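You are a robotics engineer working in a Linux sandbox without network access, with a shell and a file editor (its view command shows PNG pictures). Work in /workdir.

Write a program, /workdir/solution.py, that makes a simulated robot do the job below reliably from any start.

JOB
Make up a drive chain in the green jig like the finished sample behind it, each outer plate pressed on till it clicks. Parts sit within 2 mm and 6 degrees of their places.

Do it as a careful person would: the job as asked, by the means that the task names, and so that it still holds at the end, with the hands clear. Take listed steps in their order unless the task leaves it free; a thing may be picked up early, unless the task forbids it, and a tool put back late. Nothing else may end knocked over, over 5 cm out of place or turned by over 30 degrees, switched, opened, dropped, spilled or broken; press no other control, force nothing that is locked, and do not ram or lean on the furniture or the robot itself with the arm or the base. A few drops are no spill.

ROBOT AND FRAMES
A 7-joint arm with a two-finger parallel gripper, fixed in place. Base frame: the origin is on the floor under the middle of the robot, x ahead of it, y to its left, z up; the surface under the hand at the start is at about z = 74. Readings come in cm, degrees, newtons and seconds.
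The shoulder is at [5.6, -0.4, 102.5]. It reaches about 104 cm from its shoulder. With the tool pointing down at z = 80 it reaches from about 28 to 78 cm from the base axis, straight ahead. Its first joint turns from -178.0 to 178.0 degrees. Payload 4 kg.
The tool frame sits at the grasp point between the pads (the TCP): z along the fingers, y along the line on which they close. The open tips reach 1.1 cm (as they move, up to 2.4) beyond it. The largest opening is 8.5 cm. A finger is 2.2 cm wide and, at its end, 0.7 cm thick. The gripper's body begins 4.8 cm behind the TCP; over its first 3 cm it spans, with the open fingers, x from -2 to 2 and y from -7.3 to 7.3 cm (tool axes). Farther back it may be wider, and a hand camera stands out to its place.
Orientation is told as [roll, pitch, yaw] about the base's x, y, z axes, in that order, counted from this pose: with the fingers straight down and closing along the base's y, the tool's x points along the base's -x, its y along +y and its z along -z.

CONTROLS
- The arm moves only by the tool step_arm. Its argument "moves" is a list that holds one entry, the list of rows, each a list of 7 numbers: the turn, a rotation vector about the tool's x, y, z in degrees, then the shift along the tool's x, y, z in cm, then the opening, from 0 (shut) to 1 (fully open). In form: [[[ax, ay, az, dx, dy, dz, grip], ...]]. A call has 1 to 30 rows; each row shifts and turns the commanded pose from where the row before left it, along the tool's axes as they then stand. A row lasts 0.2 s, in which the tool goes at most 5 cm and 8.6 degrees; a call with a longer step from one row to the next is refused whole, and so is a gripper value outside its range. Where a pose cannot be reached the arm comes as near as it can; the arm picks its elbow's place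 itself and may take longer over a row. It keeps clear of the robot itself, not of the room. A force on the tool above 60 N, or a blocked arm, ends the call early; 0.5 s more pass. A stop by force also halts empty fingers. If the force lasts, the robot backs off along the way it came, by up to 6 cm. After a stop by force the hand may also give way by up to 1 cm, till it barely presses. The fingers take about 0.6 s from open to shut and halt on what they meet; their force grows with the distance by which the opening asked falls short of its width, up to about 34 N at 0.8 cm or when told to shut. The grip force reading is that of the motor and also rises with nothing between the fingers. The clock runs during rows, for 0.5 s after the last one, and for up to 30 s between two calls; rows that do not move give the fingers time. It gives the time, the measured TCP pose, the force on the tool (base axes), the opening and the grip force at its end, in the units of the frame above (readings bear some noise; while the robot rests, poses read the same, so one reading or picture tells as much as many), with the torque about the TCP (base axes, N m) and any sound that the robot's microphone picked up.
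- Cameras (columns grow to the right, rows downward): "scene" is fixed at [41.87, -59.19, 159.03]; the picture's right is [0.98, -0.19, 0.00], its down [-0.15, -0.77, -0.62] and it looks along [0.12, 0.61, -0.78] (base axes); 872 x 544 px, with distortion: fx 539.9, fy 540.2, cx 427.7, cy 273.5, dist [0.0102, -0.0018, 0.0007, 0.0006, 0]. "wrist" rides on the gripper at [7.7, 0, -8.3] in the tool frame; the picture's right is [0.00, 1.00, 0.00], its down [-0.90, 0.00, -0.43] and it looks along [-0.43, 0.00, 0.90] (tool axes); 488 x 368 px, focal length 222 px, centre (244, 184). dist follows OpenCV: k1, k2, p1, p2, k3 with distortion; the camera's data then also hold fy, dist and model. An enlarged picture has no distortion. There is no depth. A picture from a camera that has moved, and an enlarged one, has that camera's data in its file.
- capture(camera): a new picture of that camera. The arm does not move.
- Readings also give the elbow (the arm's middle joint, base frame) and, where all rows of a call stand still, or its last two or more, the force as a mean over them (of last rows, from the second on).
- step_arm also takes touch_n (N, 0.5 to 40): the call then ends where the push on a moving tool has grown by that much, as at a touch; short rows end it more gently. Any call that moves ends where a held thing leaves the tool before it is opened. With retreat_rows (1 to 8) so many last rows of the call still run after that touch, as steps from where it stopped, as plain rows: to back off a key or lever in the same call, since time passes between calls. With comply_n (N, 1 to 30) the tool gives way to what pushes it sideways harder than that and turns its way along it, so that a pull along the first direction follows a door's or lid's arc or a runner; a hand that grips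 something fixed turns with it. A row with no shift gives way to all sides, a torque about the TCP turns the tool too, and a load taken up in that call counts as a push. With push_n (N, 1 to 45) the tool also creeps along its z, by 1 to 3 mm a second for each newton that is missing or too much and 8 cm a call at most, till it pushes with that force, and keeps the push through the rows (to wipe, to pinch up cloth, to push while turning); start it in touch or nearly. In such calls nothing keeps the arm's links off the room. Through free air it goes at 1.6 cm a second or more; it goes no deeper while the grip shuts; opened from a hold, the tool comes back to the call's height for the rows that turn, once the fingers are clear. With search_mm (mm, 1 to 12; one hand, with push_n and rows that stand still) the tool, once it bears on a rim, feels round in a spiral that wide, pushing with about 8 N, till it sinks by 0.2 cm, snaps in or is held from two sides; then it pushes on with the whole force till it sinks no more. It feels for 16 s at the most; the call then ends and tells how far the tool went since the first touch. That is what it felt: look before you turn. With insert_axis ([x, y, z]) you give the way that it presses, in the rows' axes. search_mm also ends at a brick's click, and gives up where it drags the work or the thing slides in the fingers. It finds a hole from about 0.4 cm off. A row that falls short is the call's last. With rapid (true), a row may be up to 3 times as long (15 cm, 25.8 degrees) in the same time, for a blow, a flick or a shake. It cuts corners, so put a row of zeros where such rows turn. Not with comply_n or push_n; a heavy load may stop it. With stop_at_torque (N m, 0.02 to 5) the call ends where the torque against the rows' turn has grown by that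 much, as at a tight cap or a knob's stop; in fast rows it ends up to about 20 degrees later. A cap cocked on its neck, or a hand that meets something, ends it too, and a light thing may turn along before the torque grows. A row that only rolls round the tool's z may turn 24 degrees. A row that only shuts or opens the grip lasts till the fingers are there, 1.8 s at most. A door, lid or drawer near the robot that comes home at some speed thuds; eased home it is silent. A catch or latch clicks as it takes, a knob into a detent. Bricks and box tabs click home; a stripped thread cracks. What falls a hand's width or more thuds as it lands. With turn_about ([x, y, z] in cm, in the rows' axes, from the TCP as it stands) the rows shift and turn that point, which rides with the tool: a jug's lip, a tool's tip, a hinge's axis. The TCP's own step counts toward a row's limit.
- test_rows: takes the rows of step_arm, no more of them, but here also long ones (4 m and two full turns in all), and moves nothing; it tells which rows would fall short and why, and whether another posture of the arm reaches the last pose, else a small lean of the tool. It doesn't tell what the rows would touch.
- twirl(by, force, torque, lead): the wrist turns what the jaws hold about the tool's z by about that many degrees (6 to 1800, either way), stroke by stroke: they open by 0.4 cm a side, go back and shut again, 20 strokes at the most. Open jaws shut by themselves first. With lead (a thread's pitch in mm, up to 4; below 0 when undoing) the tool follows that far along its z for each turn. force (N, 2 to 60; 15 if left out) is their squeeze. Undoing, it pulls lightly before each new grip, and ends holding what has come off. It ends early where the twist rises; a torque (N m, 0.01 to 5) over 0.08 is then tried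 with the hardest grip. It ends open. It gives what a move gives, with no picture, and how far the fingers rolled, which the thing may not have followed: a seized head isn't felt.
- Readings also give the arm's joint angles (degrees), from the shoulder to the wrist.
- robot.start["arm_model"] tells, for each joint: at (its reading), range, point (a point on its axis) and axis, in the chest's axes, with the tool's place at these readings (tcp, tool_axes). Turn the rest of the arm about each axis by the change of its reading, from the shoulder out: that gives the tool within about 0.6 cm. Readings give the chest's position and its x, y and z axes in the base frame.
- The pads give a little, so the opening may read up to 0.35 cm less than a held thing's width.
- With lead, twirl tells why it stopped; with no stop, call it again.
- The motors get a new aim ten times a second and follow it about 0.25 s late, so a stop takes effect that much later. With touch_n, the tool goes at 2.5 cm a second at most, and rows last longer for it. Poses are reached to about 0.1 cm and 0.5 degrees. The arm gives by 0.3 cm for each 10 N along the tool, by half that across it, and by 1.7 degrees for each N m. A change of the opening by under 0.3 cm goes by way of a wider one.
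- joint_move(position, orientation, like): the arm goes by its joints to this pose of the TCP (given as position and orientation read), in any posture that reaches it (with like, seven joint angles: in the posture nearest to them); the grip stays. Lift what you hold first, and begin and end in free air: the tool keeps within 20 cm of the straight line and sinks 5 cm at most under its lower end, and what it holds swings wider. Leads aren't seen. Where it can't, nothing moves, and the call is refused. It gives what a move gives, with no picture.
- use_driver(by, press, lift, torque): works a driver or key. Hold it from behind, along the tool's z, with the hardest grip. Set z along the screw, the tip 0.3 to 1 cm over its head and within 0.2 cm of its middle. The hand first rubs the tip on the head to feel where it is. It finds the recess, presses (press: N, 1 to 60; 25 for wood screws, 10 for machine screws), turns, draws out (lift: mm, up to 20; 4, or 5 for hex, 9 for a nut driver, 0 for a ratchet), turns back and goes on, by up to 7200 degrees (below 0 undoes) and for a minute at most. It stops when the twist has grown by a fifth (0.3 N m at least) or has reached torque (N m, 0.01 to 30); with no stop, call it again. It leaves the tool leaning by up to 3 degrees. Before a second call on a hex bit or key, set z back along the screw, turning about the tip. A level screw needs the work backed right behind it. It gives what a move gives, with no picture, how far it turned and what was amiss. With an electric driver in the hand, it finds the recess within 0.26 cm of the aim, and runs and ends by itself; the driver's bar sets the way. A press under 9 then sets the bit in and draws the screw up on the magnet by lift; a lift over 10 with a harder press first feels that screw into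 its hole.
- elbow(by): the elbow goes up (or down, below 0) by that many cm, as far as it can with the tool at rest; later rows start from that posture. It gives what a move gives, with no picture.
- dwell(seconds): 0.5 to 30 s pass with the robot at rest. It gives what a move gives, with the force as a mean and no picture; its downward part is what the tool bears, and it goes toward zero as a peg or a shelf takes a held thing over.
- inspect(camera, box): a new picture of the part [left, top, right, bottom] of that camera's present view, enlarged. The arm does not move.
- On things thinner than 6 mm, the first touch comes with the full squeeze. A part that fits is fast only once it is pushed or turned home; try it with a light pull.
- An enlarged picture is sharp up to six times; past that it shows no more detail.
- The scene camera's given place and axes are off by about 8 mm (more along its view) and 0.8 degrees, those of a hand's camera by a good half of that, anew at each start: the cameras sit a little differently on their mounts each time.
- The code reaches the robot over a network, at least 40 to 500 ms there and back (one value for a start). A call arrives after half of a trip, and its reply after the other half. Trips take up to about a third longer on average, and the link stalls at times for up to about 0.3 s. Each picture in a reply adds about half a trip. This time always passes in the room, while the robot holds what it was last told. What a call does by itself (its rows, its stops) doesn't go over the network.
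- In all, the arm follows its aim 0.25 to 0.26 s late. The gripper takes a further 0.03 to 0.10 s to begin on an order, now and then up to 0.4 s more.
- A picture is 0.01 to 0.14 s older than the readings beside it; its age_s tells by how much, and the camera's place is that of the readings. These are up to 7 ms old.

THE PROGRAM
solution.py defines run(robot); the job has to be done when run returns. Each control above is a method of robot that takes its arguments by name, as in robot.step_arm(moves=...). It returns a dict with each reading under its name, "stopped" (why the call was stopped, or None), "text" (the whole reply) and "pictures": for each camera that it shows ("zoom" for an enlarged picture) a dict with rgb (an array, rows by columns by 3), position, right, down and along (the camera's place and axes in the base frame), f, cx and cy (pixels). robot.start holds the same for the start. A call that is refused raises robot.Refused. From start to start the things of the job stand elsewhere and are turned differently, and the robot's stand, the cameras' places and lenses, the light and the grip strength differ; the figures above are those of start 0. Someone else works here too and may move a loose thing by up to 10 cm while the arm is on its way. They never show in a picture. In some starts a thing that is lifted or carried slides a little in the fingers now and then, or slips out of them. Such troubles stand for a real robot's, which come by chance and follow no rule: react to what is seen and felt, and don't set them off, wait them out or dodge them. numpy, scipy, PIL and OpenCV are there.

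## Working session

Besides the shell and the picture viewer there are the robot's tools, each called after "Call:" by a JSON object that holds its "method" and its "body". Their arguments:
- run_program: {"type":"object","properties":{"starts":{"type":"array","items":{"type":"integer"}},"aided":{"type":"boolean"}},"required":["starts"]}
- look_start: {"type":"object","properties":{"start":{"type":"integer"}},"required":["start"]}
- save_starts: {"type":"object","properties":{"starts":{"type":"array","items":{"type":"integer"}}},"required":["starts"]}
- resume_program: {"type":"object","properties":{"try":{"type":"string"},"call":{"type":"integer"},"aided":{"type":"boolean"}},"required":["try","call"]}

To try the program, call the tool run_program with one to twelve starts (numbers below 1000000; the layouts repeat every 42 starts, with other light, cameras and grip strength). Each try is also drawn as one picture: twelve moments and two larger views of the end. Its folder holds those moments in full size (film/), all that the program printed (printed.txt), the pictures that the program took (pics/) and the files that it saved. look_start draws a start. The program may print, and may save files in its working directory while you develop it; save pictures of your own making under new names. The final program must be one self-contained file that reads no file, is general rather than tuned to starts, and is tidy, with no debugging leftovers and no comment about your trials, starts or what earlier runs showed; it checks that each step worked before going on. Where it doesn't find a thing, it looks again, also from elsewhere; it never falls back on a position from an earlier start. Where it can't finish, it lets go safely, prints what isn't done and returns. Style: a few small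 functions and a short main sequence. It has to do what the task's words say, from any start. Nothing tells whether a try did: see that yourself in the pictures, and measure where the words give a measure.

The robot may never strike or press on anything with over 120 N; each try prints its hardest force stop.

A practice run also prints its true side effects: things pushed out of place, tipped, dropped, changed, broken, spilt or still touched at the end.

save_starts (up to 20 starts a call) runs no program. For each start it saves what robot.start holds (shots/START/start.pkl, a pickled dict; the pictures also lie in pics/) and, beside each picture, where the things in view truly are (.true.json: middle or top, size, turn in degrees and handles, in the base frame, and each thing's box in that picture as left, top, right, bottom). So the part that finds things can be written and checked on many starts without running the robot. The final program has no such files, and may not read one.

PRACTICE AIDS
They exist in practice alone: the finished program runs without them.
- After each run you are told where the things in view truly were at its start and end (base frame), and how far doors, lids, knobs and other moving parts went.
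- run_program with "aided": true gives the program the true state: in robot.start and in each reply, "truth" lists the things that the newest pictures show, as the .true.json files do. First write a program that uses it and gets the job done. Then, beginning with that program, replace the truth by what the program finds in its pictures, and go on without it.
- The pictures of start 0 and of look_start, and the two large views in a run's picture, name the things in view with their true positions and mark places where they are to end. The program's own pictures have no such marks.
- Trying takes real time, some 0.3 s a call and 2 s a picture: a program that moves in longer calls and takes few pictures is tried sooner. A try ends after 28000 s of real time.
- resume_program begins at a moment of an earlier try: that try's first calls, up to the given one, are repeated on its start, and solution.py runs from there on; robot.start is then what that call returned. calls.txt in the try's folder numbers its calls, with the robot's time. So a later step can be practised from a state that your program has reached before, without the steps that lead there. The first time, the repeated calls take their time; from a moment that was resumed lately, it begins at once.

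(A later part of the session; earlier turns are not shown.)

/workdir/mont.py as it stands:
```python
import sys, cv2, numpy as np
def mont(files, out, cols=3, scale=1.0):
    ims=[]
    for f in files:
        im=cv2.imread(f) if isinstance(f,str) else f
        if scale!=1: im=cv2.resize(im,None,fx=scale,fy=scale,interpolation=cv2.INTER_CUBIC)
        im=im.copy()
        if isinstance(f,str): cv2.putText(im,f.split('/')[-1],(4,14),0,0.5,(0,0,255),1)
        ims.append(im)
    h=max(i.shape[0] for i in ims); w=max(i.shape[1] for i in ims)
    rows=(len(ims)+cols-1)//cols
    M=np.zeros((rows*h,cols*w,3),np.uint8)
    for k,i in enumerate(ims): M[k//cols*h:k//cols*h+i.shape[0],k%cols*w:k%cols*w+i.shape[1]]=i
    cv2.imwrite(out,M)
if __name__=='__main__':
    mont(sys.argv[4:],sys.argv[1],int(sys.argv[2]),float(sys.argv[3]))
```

View /workdir/m.png

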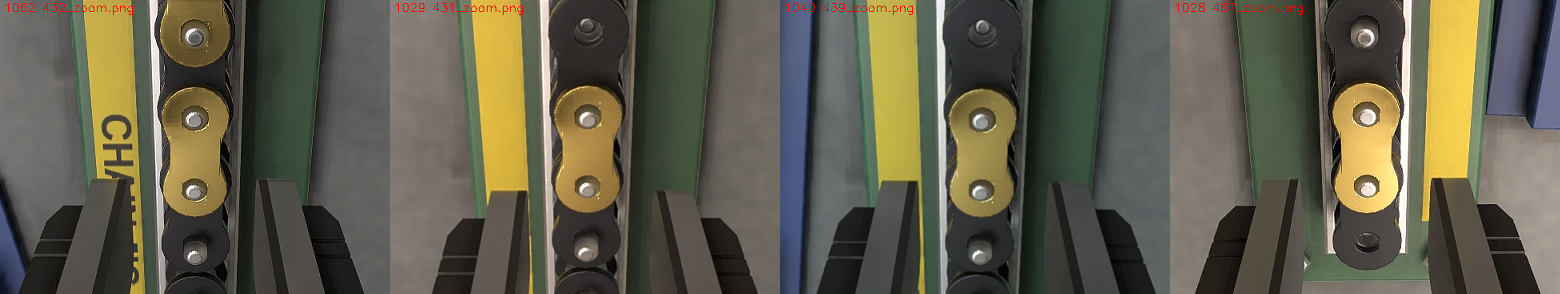

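Call:
{"method": "run_program", "body": {"starts": [2007,2049,2014,2015,2016,2017,2018,2019,2020,2021,2022,2023]}}

```text
start 2007: the program ran to its end; ended at 652 s after 541 calls; force stops 0; side effects: none; picture: runs/030_start2007/film.png
truly, at the start (base frame, cm): pin link middle [36.7, 43.9, 75.1], turned 169.0 degrees; pin link middle [46.6, 28.7, 75.1], turned 107.0 degrees; pin link middle [56.8, 54.7, 75.1], turned 128.0 degrees; pin link middle [43.7, 58.5, 75.1], turned -123.0 degrees; pin link middle [40.6, 34.8, 75.1], turned -39.0 degrees; roller link middle [50.3, 5.8, 74.7], turned -83.0 degrees; roller link middle [85.1, 16.4, 74.7], turned 12.0 degrees; roller link middle [73.2, 24.3, 74.7], turned -68.0 degrees; roller link middle [49.9, -4.1, 74.7], turned 74.0 degrees; roller link middle [43.4, 19.3, 74.7], turned 146.0 degrees; roller link middle [67.7, 9.6, 74.7], turned 114.0 degrees; outer plate middle [58.5, 39.8, 75.3], turned -99.0 degrees; outer plate middle [57.5, 33.2, 75.3], turned -99.0 degrees; outer plate middle [56.5, 26.7, 75.3], turned -99.0 degrees; outer plate middle [55.5, 20.2, 75.3], turned -99.0 degrees; outer plate middle [54.4, 13.7, 75.3], turned -99.0 degrees
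truly, at the end (base frame, cm): pin link middle [64.0, 23.2, 77.5], turned 89.0 degrees; pin link middle [64.0, 34.6, 77.5], turned 90.0 degrees; pin link middle [64.0, 27.0, 77.5], turned 91.0 degrees; pin link middle [64.0, 19.4, 77.5], turned -90.0 degrees; pin link middle [64.0, 30.8, 77.5], turned -90.0 degrees; roller link middle [64.0, 25.1, 77.4], turned -91.0 degrees; roller link middle [64.0, 17.5, 77.4], turned -90.0 degrees; roller link middle [64.0, 36.5, 77.4], turned 90.0 degrees; roller link middle [64.0, 21.3, 77.4], turned 90.0 degrees; roller link middle [64.0, 28.9, 77.4], turned 90.0 degrees; roller link middle [64.0, 32.7, 77.4], turned -90.0 degrees; outer plate middle [64.0, 19.4, 78.2], turned -90.0 degrees; outer plate middle [64.0, 34.6, 78.2], turned -90.0 degrees; outer plate middle [64.0, 30.8, 78.2], turned -89.0 degrees; outer plate middle [64.0, 27.0, 78.2], turned -89.0 degrees; outer plate middle [64.0, 23.2, 78.2], turned -91.0 degrees
The chain is made up.

start 2049: the program ran to its end; ended at 827 s after 525 calls; force stops 0; side effects: none; picture: runs/030_start2049/film.png
truly, at the start (base frame, cm): pin link middle [36.7, 43.9, 75.1], turned 169.0 degrees; pin link middle [46.6, 28.7, 75.1], turned 107.0 degrees; pin link middle [56.8, 54.7, 75.1], turned 128.0 degrees; pin link middle [43.7, 58.5, 75.1], turned -123.0 degrees; pin link middle [40.6, 34.8, 75.1], turned -39.0 degrees; roller link middle [50.3, 5.8, 74.7], turned -83.0 degrees; roller link middle [85.1, 16.4, 74.7], turned 12.0 degrees; roller link middle [73.2, 24.3, 74.7], turned -68.0 degrees; roller link middle [49.9, -4.1, 74.7], turned 74.0 degrees; roller link middle [43.4, 19.3, 74.7], turned 146.0 degrees; roller link middle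 [67.7, 9.6, 74.7], turned 114.0 degrees; outer plate middle [58.5, 39.8, 75.3], turned -99.0 degrees; outer plate middle [57.5, 33.2, 75.3], turned -99.0 degrees; outer plate middle [56.5, 26.7, 75.3], turned -99.0 degrees; outer plate middle [55.5, 20.2, 75.3], turned -99.0 degrees; outer plate middle [54.4, 13.7, 75.3], turned -99.0 degrees
truly, at the end (base frame, cm): pin link middle [64.0, 23.2, 77.5], turned 90.0 degrees; pin link middle [64.0, 34.6, 77.5], turned 90.0 degrees; pin link middle [64.0, 27.0, 77.5], turned 89.0 degrees; pin link middle [64.0, 19.4, 77.5], turned -90.0 degrees; pin link middle [64.0, 30.8, 77.5], turned -90.0 degrees; roller link middle [64.0, 25.1, 77.4], turned -90.0 degrees; roller link middle [64.0, 17.4, 77.4], turned 90.0 degrees; roller link middle [64.0, 36.5, 77.4], turned 90.0 degrees; roller link middle [64.0, 21.3, 77.4], turned 90.0 degrees; roller link middle [64.0, 28.9, 77.4], turned 90.0 degrees; roller link middle [64.0, 32.7, 77.4], turned -89.0 degrees; outer plate middle [64.0, 19.4, 78.2], turned -90.0 degrees; outer plate middle [64.0, 34.6, 78.2], turned -90.0 degrees; outer plate middle [64.0, 30.8, 78.2], turned -91.0 degrees; outer plate middle [64.0, 27.0, 78.2], turned -90.0 degrees; outer plate middle [64.0, 23.2, 78.2], turned -90.0 degrees
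The chain is made up.

start 2014: the program ran to its end; ended at 918 s after 560 calls; force stops 0; side effects: none; picture: runs/030_start2014/film.png
truly, at the start (base frame, cm): pin link middle [78.4, 20.9, 75.1], turned -87.0 degrees; pin link middle [87.5, 24.0, 75.1], turned -16.0 degrees; pin link middle [70.5, 34.0, 75.1], turned -63.0 degrees; pin link middle [76.0, -1.9, 75.1], turned 140.0 degrees; pin link middle [76.9, 14.9, 75.1], turned -153.0 degrees; roller link middle [53.2, -12.7, 74.7], turned 148.0 degrees; roller link middle [52.2, -4.0, 74.7], turned 57.0 degrees; roller link middle [76.9, -32.1, 74.7], turned -89.0 degrees; roller link middle [73.8, -9.8, 74.7], turned -41.0 degrees; roller link middle [72.9, -21.3, 74.7], turned 114.0 degrees; roller link middle [59.3, -23.8, 74.7], turned -143.0 degrees; outer plate middle [59.2, 9.5, 75.3], turned -82.0 degrees; outer plate middle [60.2, 3.0, 75.3], turned -82.0 degrees; outer plate middle [61.1, -3.5, 75.3], turned -82.0 degrees; outer plate middle [62.1, -10.1, 75.3], turned -82.0 degrees; outer plate middle [63.1, -16.6, 75.3], turned -82.0 degrees
truly, at the end (base frame, cm): pin link middle [69.0, 7.0, 77.5], turned -90.0 degrees; pin link middle [69.0, 3.2, 77.5], turned -90.0 degrees; pin link middle [69.0, -0.6, 77.5], turned -90.0 degrees; pin link middle [69.0, 10.8, 77.5], turned -90.0 degrees; pin link middle [69.0, 14.6, 77.5], turned -90.0 degrees; roller link middle [69.0, 8.9, 77.4], turned -90.0 degrees; roller link middle [69.0, 16.5, 77.3], turned 90.0 degrees; roller link middle [69.0, -2.5, 77.4], turned -89.0 degrees; roller link middle [69.0, 12.7, 77.4], turned 90.0 degrees; roller link middle [69.0, 5.1, 77.4], turned -90.0 degrees; roller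 link middle [69.0, 1.3, 77.4], turned -90.0 degrees; outer plate middle [69.0, 14.6, 78.2], turned 90.0 degrees; outer plate middle [69.0, 10.8, 78.2], turned -90.0 degrees; outer plate middle [69.0, 7.0, 78.2], turned -89.0 degrees; outer plate middle [69.0, 3.2, 78.2], turned -90.0 degrees; outer plate middle [69.0, -0.6, 78.2], turned -90.0 degrees
The chain is made up.

start 2015: the program ran to its end; ended at 497 s after 422 calls; force stops 0; side effects: none; picture: runs/030_start2015/film.png
truly, at the start (base frame, cm): pin link middle [42.1, 33.8, 75.1], turned 125.0 degrees; pin link middle [73.0, 18.3, 75.1], turned 91.0 degrees; pin link middle [47.4, 44.6, 75.1], turned -108.0 degrees; pin link middle [44.6, 51.5, 75.1], turned 11.0 degrees; pin link middle [58.9, 47.5, 75.1], turned -1.0 degrees; roller link middle [71.3, -17.3, 74.7], turned 104.0 degrees; roller link middle [71.5, 13.4, 74.7], turned 22.0 degrees; roller link middle [60.9, -1.4, 74.7], turned 115.0 degrees; roller link middle [78.2, 0.4, 74.7], turned 29.0 degrees; roller link middle [59.3, -23.5, 74.7], turned -162.0 degrees; roller link middle [49.9, 13.2, 74.7], turned 116.0 degrees; outer plate middle [56.7, 38.6, 75.3], turned -92.0 degrees; outer plate middle [56.4, 32.0, 75.3], turned -92.0 degrees; outer plate middle [56.1, 25.4, 75.3], turned -92.0 degrees; outer plate middle [55.9, 18.8, 75.3], turned -92.0 degrees; outer plate middle [55.6, 12.2, 75.3], turned -92.0 degrees
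truly, at the end (base frame, cm): pin link middle [64.0, 20.8, 77.5], turned 90.0 degrees; pin link middle [64.0, 24.6, 77.5], turned 90.0 degrees; pin link middle [64.0, 13.2, 77.5], turned -90.0 degrees; pin link middle [64.0, 9.4, 77.5], turned -91.0 degrees; pin link middle [64.0, 17.0, 77.5], turned 90.0 degrees; roller link middle [64.0, 11.3, 77.4], turned 91.0 degrees; roller link middle [64.0, 26.5, 77.4], turned 91.0 degrees; roller link middle [64.0, 18.9, 77.4], turned 89.0 degrees; roller link middle [64.0, 15.1, 77.4], turned 91.0 degrees; roller link middle [64.0, 7.4, 77.4], turned 90.0 degrees; roller link middle [64.0, 22.7, 77.4], turned 90.0 degrees; outer plate middle [64.0, 9.4, 78.2], turned -91.0 degrees; outer plate middle [64.0, 13.2, 78.2], turned -89.0 degrees; outer plate middle [64.0, 24.6, 78.2], turned -90.0 degrees; outer plate middle [64.0, 20.8, 78.2], turned -90.0 degrees; outer plate middle [64.0, 17.0, 78.2], turned -90.0 degrees
The chain is made up.

start 2016: the program ran to its end; ended at 727 s after 494 calls; force stops 0; side effects: none; picture: runs/030_start2016/film.png
truly, at the start (base frame, cm): pin link middle [52.1, 9.7, 75.1], turned -7.0 degrees; pin link middle [75.8, -2.2, 75.1], turned 140.0 degrees; pin link middle [51.2, -2.0, 75.1], turned -161.0 degrees; pin link middle [54.6, 34.0, 75.1], turned 133.0 degrees; pin link middle [47.6, 15.1, 75.1], turned 104.0 degrees; roller link middle [55.1, -8.2, 74.7], turned -120.0 degrees; roller link middle [75.6, -8.6, 74.7], turned -156.0 degrees; roller link middle [84.6, -16.0, 74.7], turned -7.0 degrees; roller link middle [47.4, -19.2, 74.7], turned -156.0 degrees; roller link middle [49.6, -33.7, 74.7], turned -177.0 degrees; roller link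 middle [74.5, 14.5, 74.7], turned 141.0 degrees; outer plate middle [60.3, 11.3, 75.3], turned -89.0 degrees; outer plate middle [60.4, 4.7, 75.3], turned -89.0 degrees; outer plate middle [60.5, -1.9, 75.3], turned -89.0 degrees; outer plate middle [60.7, -8.5, 75.3], turned -89.0 degrees; outer plate middle [60.8, -15.1, 75.3], turned -89.0 degrees
truly, at the end (base frame, cm): pin link middle [69.0, 5.8, 77.5], turned -91.0 degrees; pin link middle [69.0, 9.6, 77.5], turned -90.0 degrees; pin link middle [69.0, 2.0, 77.5], turned 90.0 degrees; pin link middle [69.0, -5.6, 77.5], turned 90.0 degrees; pin link middle [69.0, -1.8, 77.5], turned 89.0 degrees; roller link middle [69.0, 3.9, 77.4], turned -91.0 degrees; roller link middle [69.0, 7.8, 77.4], turned -90.0 degrees; roller link middle [69.0, 0.1, 77.4], turned -90.0 degrees; roller link middle [69.0, -3.7, 77.4], turned 90.0 degrees; roller link middle [69.0, -7.5, 77.4], turned -90.0 degrees; roller link middle [69.0, 11.5, 77.3], turned -89.0 degrees; outer plate middle [69.0, 9.6, 78.2], turned -90.0 degrees; outer plate middle [69.0, 5.8, 78.2], turned -91.0 degrees; outer plate middle [69.0, 2.0, 78.2], turned -90.0 degrees; outer plate middle [69.0, -1.8, 78.2], turned -92.0 degrees; outer plate middle [69.0, -5.6, 78.2], turned -90.0 degrees
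Trying again: the fingers shut beside the pin link
Trying again: a part slipped out of the fingers
The chain is made up.

start 2017: the program ran to its end; ended at 659 s after 416 calls; force stops 0; side effects: none; picture: runs/030_start2017/film.png
truly, at the start (base frame, cm): pin link middle [60.8, 43.8, 75.1], turned 152.0 degrees; pin link middle [44.3, 15.9, 75.1], turned 170.0 degrees; pin link middle [59.4, 36.9, 75.1], turned -122.0 degrees; pin link middle [69.2, 30.8, 75.1], turned -145.0 degrees; pin link middle [71.5, 14.4, 75.1], turned -147.0 degrees; roller link middle [51.2, 22.4, 74.7], turned 60.0 degrees; roller link middle [63.7, -23.6, 74.7], turned -94.0 degrees; roller link middle [47.1, 8.4, 74.7], turned -158.0 degrees; roller link middle [47.7, -4.2, 74.7], turned -136.0 degrees; roller link middle [66.3, -9.8, 74.7], turned 59.0 degrees; roller link middle [64.9, -18.2, 74.7], turned 144.0 degrees; outer plate middle [58.0, 18.2, 75.3], turned -91.0 degrees; outer plate middle [57.9, 11.6, 75.3], turned -91.0 degrees; outer plate middle [57.8, 5.0, 75.3], turned -91.0 degrees; outer plate middle [57.7, -1.6, 75.3], turned -91.0 degrees; outer plate middle [57.6, -8.2, 75.3], turned -91.0 degrees
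truly, at the end (base frame, cm): pin link middle [64.0, -0.6, 77.5], turned 90.0 degrees; pin link middle [64.0, 10.8, 77.5], turned 90.0 degrees; pin link middle [64.0, 3.2, 77.5], turned -90.0 degrees; pin link middle [64.0, 7.0, 77.5], turned -90.0 degrees; pin link middle [64.0, 14.6, 77.5], turned -90.0 degrees; roller link middle [64.0, 16.5, 77.4], turned 90.0 degrees; roller link middle [64.0, -2.5, 77.4], turned -89.0 degrees; roller link middle [64.0, 12.7, 77.4], turned -91.0 degrees; roller link middle [64.0, 5.1, 77.4], turned -91.0 degrees; roller link middle [64.0, 8.9, 77.4], turned 91.0 degrees; roller link middle [64.0, 1.3, 77.4], turned 90.0 degrees; outer plate middle [64.0, -0.6, 78.2], turned -90.0 degrees; outer plate middle [64.0, 14.6, 78.2], turned -90.0 degrees; outer plate middle [64.0, 10.8, 78.2], turned -90.0 degrees; outer plate middle [64.0, 7.0, 78.2], turned -90.0 degrees; outer plate middle [64.0, 3.2, 78.2], turned -90.0 degrees
The chain is made up.

start 2018: the program ran to its end; ended at 559 s after 460 calls; force stops 0; side effects: none; picture: runs/030_start2018/film.png
truly, at the start (base frame, cm): pin link middle [49.3, 28.2, 75.1], turned -6.0 degrees; pin link middle [47.6, 43.1, 75.1], turned -8.0 degrees; pin link middle [69.3, 30.5, 75.1], turned -101.0 degrees; pin link middle [43.2, 62.5, 75.1], turned -140.0 degrees; pin link middle [57.5, 54.1, 75.1], turned -117.0 degrees; roller link middle [73.6, 22.5, 74.7], turned 83.0 degrees; roller link middle [85.3, 14.8, 74.7], turned 34.0 degrees; roller link middle [35.6, 17.4, 74.7], turned 79.0 degrees; roller link middle [40.0, 32.8, 74.7], turned -86.0 degrees; roller link middle [66.9, 13.8, 74.7], turned 11.0 degrees; roller link middle [58.9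, -0.5, 74.7], turned -46.0 degrees; outer plate middle [55.2, 47.4, 75.3], turned -84.0 degrees; outer plate middle [55.9, 40.9, 75.3], turned -84.0 degrees; outer plate middle [56.7, 34.3, 75.3], turned -84.0 degrees; outer plate middle [57.4, 27.8, 75.3], turned -84.0 degrees; outer plate middle [58.1, 21.2, 75.3], turned -84.0 degrees
truly, at the end (base frame, cm): pin link middle [64.0, 37.0, 77.5], turned 90.0 degrees; pin link middle [64.0, 33.2, 77.5], turned 90.0 degrees; pin link middle [64.0, 40.8, 77.5], turned -89.0 degrees; pin link middle [64.0, 29.4, 77.5], turned -90.0 degrees; pin link middle [64.0, 44.7, 77.5], turned -90.0 degrees; roller link middle [64.0, 46.6, 77.3], turned -91.0 degrees; roller link middle [64.0, 35.1, 77.4], turned 90.0 degrees; roller link middle [64.0, 31.3, 77.4], turned 90.0 degrees; roller link middle [64.0, 42.8, 77.4], turned 89.0 degrees; roller link middle [64.0, 38.9, 77.4], turned 89.0 degrees; roller link middle [64.0, 27.5, 77.4], turned 90.0 degrees; outer plate middle [64.0, 29.4, 78.2], turned -90.0 degrees; outer plate middle [64.0, 44.7, 78.2], turned 89.0 degrees; outer plate middle [64.0, 40.8, 78.2], turned -90.0 degrees; outer plate middle [64.0, 37.0, 78.2], turned -90.0 degrees; outer plate middle [64.0, 33.2, 78.2], turned -90.0 degrees
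The chain is made up.

start 2019: the program ran to its end; ended at 675 s after 535 calls; force stops 0; side effects: none; picture: runs/030_start2019/film.png
truly, at the start (base frame, cm): pin link middle [41.8, 1.8, 75.1], turned 18.0 degrees; pin link middle [60.3, 30.8, 75.1], turned -84.0 degrees; pin link middle [73.2, -1.5, 75.1], turned -168.0 degrees; pin link middle [60.7, 21.5, 75.1], turned -133.0 degrees; pin link middle [53.5, 23.8, 75.1], turned 61.0 degrees; roller link middle [57.2, -23.4, 74.7], turned -105.0 degrees; roller link middle [52.2, -34.3, 74.7], turned -103.0 degrees; roller link middle [66.1, -16.8, 74.7], turned -9.0 degrees; roller link middle [44.1, -14.5, 74.7], turned -77.0 degrees; roller link middle [58.7, -32.6, 74.7], turned -131.0 degrees; roller link middle [83.9, -17.3, 74.7], turned 92.0 degrees; outer plate middle [57.6, 13.4, 75.3], turned -101.0 degrees; outer plate middle [56.4, 7.0, 75.3], turned -101.0 degrees; outer plate middle [55.2, 0.5, 75.3], turned -101.0 degrees; outer plate middle [54.0, -6.0, 75.3], turned -101.0 degrees; outer plate middle [52.7, -12.5, 75.3], turned -101.0 degrees
truly, at the end (base frame, cm): pin link middle [64.0, 2.0, 77.5], turned -90.0 degrees; pin link middle [64.0, -5.7, 77.5], turned 90.0 degrees; pin link middle [64.0, 5.8, 77.5], turned -90.0 degrees; pin link middle [64.0, 9.6, 77.5], turned -90.0 degrees; pin link middle [64.0, -1.8, 77.5], turned -90.0 degrees; roller link middle [64.0, 3.9, 77.4], turned -90.0 degrees; roller link middle [64.0, -7.6, 77.3], turned -90.0 degrees; roller link middle [64.0, 11.5, 77.3], turned -90.0 degrees; roller link middle [64.0, 7.7, 77.4], turned -90.0 degrees; roller link middle [64.0, -3.7, 77.4], turned -89.0 degrees; roller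 link middle [64.0, 0.1, 77.4], turned 90.0 degrees; outer plate middle [64.0, 9.6, 78.2], turned -90.0 degrees; outer plate middle [64.0, 5.8, 78.2], turned -90.0 degrees; outer plate middle [64.0, 2.0, 78.2], turned -90.0 degrees; outer plate middle [64.0, -1.8, 78.2], turned -90.0 degrees; outer plate middle [64.0, -5.7, 78.2], turned -91.0 degrees
Trying again: a part slipped out of the fingers
The chain is made up.

start 2020: the program ran to its end; ended at 508 s after 412 calls; force stops 0; side effects: none; picture: runs/030_start2020/film.png
truly, at the start (base frame, cm): pin link middle [52.2, 50.5, 75.1], turned -48.0 degrees; pin link middle [61.1, 44.5, 75.1], turned 42.0 degrees; pin link middle [42.6, 27.1, 75.1], turned 113.0 degrees; pin link middle [72.7, 25.5, 75.1], turned -105.0 degrees; pin link middle [71.0, 18.3, 75.1], turned -4.0 degrees; roller link middle [58.7, -11.7, 74.7], turned -69.0 degrees; roller link middle [63.8, -4.3, 74.7], turned -105.0 degrees; roller link middle [46.1, 15.7, 74.7], turned 135.0 degrees; roller link middle [69.6, 8.3, 74.7], turned -117.0 degrees; roller link middle [76.4, -5.9, 74.7], turned -95.0 degrees; roller link middle [42.2, 0.7, 74.7], turned 17.0 degrees; outer plate middle [55.3, 32.0, 75.3], turned -93.0 degrees; outer plate middle [54.9, 25.5, 75.3], turned -93.0 degrees; outer plate middle [54.6, 18.9, 75.3], turned -93.0 degrees; outer plate middle [54.2, 12.3, 75.3], turned -93.0 degrees; outer plate middle [53.8, 5.7, 75.3], turned -93.0 degrees
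truly, at the end (base frame, cm): pin link middle [64.0, 9.4, 77.5], turned -90.0 degrees; pin link middle [64.0, 13.2, 77.5], turned 90.0 degrees; pin link middle [64.0, 17.0, 77.5], turned 90.0 degrees; pin link middle [64.0, 24.6, 77.5], turned -90.0 degrees; pin link middle [64.0, 20.8, 77.5], turned 90.0 degrees; roller link middle [64.0, 11.3, 77.4], turned -90.0 degrees; roller link middle [64.0, 18.9, 77.4], turned -90.0 degrees; roller link middle [64.0, 22.7, 77.4], turned -90.0 degrees; roller link middle [64.0, 26.5, 77.3], turned -90.0 degrees; roller link middle [64.0, 15.1, 77.4], turned -90.0 degrees; roller link middle [64.0, 7.5, 77.4], turned 90.0 degrees; outer plate middle [64.0, 9.4, 78.2], turned -90.0 degrees; outer plate middle [64.0, 24.6, 78.2], turned -90.0 degrees; outer plate middle [64.0, 20.8, 78.2], turned -90.0 degrees; outer plate middle [64.0, 17.0, 78.2], turned -90.0 degrees; outer plate middle [64.0, 13.2, 78.2], turned -90.0 degrees
The chain is made up.

start 2021: the program ran to its end; ended at 680 s after 469 calls; force stops 0; side effects: none; picture: runs/030_start2021/film.png
truly, at the start (base frame, cm): pin link middle [58.8, 44.2, 75.1], turned -27.0 degrees; pin link middle [75.3, 17.5, 75.1], turned 4.0 degrees; pin link middle [48.0, 30.3, 75.1], turned 96.0 degrees; pin link middle [74.8, 34.5, 75.1], turned -37.0 degrees; pin link middle [55.7, 30.7, 75.1], turned -11.0 degrees; roller link middle [76.1, 3.0, 74.7], turned -18.0 degrees; roller link middle [51.0, 14.4, 74.7], turned 58.0 degrees; roller link middle [77.0, -15.3, 74.7], turned -84.0 degrees; roller link middle [51.2, 21.1, 74.7], turned 60.0 degrees; roller link middle [57.8, -21.7, 74.7], turned -23.0 degrees; roller link middle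 [42.0, -7.4, 74.7], turned -94.0 degrees; outer plate middle [59.5, 25.2, 75.3], turned -90.0 degrees; outer plate middle [59.5, 18.6, 75.3], turned -90.0 degrees; outer plate middle [59.5, 12.0, 75.3], turned -90.0 degrees; outer plate middle [59.5, 5.4, 75.3], turned -90.0 degrees; outer plate middle [59.5, -1.2, 75.3], turned -90.0 degrees
truly, at the end (base frame, cm): pin link middle [69.0, 4.4, 77.5], turned 91.0 degrees; pin link middle [69.0, 19.6, 77.5], turned 90.0 degrees; pin link middle [69.0, 8.2, 77.5], turned 89.0 degrees; pin link middle [69.0, 12.0, 77.5], turned 90.0 degrees; pin link middle [69.0, 15.8, 77.5], turned 90.0 degrees; roller link middle [69.0, 17.7, 77.4], turned 90.0 degrees; roller link middle [69.0, 13.9, 77.4], turned 90.0 degrees; roller link middle [69.0, 10.1, 77.4], turned 90.0 degrees; roller link middle [69.0, 21.5, 77.4], turned 91.0 degrees; roller link middle [69.0, 6.3, 77.4], turned 90.0 degrees; roller link middle [69.0, 2.5, 77.4], turned -91.0 degrees; outer plate middle [69.0, 4.4, 78.2], turned -89.0 degrees; outer plate middle [69.0, 19.6, 78.2], turned -90.0 degrees; outer plate middle [69.0, 15.8, 78.2], turned -90.0 degrees; outer plate middle [69.0, 12.0, 78.2], turned -90.0 degrees; outer plate middle [69.0, 8.2, 78.2], turned -90.0 degrees
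Trying again: the fingers shut beside the pin link
The chain is made up.

start 2022: the program ran to its end; ended at 847 s after 479 calls; force stops 0; side effects: none; picture: runs/030_start2022/film.png
truly, at the start (base frame, cm): pin link middle [61.7, 28.7, 75.1], turned -101.0 degrees; pin link middle [77.5, 21.6, 75.1], turned -56.0 degrees; pin link middle [61.0, 52.4, 75.1], turned -53.0 degrees; pin link middle [68.5, 35.6, 75.1], turned -1.0 degrees; pin link middle [55.3, 46.3, 75.1], turned -36.0 degrees; roller link middle [73.9, -5.2, 74.7], turned -31.0 degrees; roller link middle [88.6, -22.7, 74.7], turned -43.0 degrees; roller link middle [76.2, 9.7, 74.7], turned -13.0 degrees; roller link middle [61.9, -25.2, 74.7], turned 133.0 degrees; roller link middle [69.1, -19.6, 74.7], turned -137.0 degrees; roller link middle [48.1, -3.6, 74.7], turned -101.0 degrees; outer plate middle [59.3, 22.1, 75.3], turned -90.0 degrees; outer plate middle [59.4, 15.5, 75.3], turned -90.0 degrees; outer plate middle [59.4, 8.9, 75.3], turned -90.0 degrees; outer plate middle [59.4, 2.3, 75.3], turned -90.0 degrees; outer plate middle [59.4, -4.3, 75.3], turned -90.0 degrees
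truly, at the end (base frame, cm): pin link middle [69.0, 12.0, 77.5], turned 90.0 degrees; pin link middle [69.0, 4.4, 77.5], turned -90.0 degrees; pin link middle [69.0, 15.8, 77.5], turned 90.0 degrees; pin link middle [69.0, 8.2, 77.5], turned 90.0 degrees; roller link middle [69.0, 17.7, 77.4], turned 89.0 degrees; roller link middle [69.0, 2.5, 77.4], turned -90.0 degrees; roller link middle [69.0, 21.6, 77.4], turned 88.0 degrees; roller link middle [69.0, 6.3, 77.4], turned 92.0 degrees; roller link middle [69.0, 10.1, 77.4], turned -91.0 degrees; roller link middle [69.0, 13.9, 77.4], turned -89.0 degrees; outer plate middle [69.0, 19.7, 78.2], turned -90.0 degrees; outer plate middle [69.0, 15.8, 78.2], turned -90.0 degrees; outer plate middle [69.0, 12.0, 78.2], turned -90.0 degrees; outer plate middle [69.0, 8.2, 78.2], turned -90.0 degrees; outer plate middle [69.0, 4.4, 78.2], turned -90.0 degrees; plate rail middle [59.3, 8.9, 74.6], turned -90.0 degrees
The chain is made up.

start 2023: the program ran to its end; ended at 760 s after 540 calls; force stops 0; side effects: none; picture: runs/030_start2023/film.png
truly, at the start (base frame, cm): pin link middle [64.3, 15.5, 75.1], turned -35.0 degrees; pin link middle [77.5, -3.9, 75.1], turned -27.0 degrees; pin link middle [78.3, -9.3, 75.1], turned -87.0 degrees; pin link middle [60.5, 29.2, 75.1], turned -38.0 degrees; pin link middle [57.4, 21.9, 75.1], turned -149.0 degrees; roller link middle [57.6, -32.0, 74.7], turned -6.0 degrees; roller link middle [82.9, -32.3, 74.7], turned 6.0 degrees; roller link middle [51.1, -16.0, 74.7], turned -168.0 degrees; roller link middle [76.4, -14.8, 74.7], turned -91.0 degrees; roller link middle [48.1, -9.5, 74.7], turned -143.0 degrees; roller link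 middle [76.3, -24.9, 74.7], turned 27.0 degrees; outer plate middle [57.2, 6.8, 75.3], turned -77.0 degrees; outer plate middle [58.6, 0.3, 75.3], turned -77.0 degrees; outer plate middle [60.1, -6.1, 75.3], turned -77.0 degrees; outer plate middle [61.5, -12.5, 75.3], turned -77.0 degrees; outer plate middle [63.0, -19.0, 75.3], turned -77.0 degrees
truly, at the end (base frame, cm): pin link middle [69.0, 4.6, 77.5], turned -90.0 degrees; pin link middle [69.0, 0.8, 77.5], turned -90.0 degrees; pin link middle [69.0, -3.0, 77.5], turned -90.0 degrees; pin link middle [69.0, -10.6, 77.5], turned -90.0 degrees; pin link middle [69.0, -6.8, 77.5], turned 90.0 degrees; roller link middle [69.0, -8.7, 77.4], turned -90.0 degrees; roller link middle [69.0, -12.5, 77.4], turned -90.0 degrees; roller link middle [69.0, -1.1, 77.4], turned 90.0 degrees; roller link middle [69.0, 6.5, 77.4], turned 90.0 degrees; roller link middle [69.0, 2.7, 77.4], turned 89.0 degrees; roller link middle [69.0, -4.9, 77.4], turned -91.0 degrees; outer plate middle [69.0, -10.6, 78.2], turned -90.0 degrees; outer plate middle [69.0, 4.6, 78.2], turned -90.0 degrees; outer plate middle [69.0, 0.8, 78.2], turned -90.0 degrees; outer plate middle [69.0, -3.0, 78.2], turned -90.0 degrees; outer plate middle [69.0, -6.8, 78.2], turned -90.0 degrees
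Trying again: a part slipped out of the fingers
The chain is made up.
```

```bash
cd /workdir; md5sum solution.py final_v7.py runs/029_start1027/solution.py runs/030_start2023/solution.py; grep -n -i -E 'truth|open\(|pickle|imwrite|imread|debug|TODO|start [0-9]|sleep' solution.py; grep -n 'print(' solution.py; cat runs/029*/printed.txt runs/030*/printed.txt | sort | uniq -c; python3 - <<'E'
import glob
from mont import mont
mont(sorted(glob.glob('runs/030_start2022/pics/*zoom.png'))[-9::2],'m.png',5,0.6)
E
```

```text
cdb0ec38aaca0fc8055c8decaa2b1813  solution.py
cdb0ec38aaca0fc8055c8decaa2b1813  final_v7.py
cdb0ec38aaca0fc8055c8decaa2b1813  runs/029_start1027/solution.py
cdb0ec38aaca0fc8055c8decaa2b1813  runs/030_start2023/solution.py
946:            print('Trying again:', mishap)
975:        print('The chain is made up.')
977:        print(f'Stopped: {trouble}. Not fitted:', dict(Counter(slot.kind.name for slot in to_do)))
     24 The chain is made up.
      7 Trying again: a part slipped out of the fingers
      6 Trying again: the fingers shut beside the pin link
```

View /workdir/m.png

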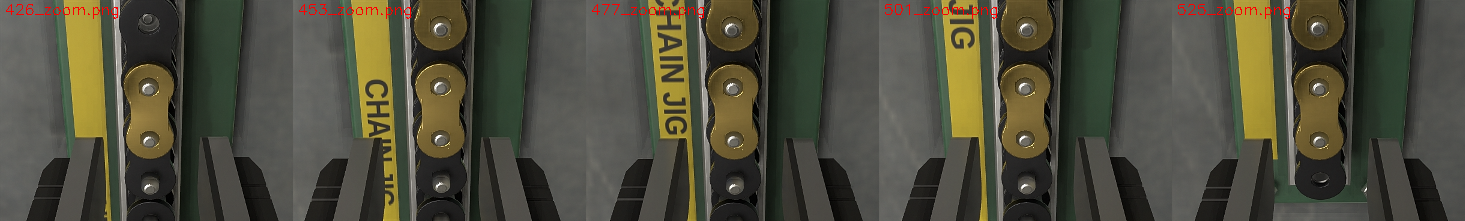

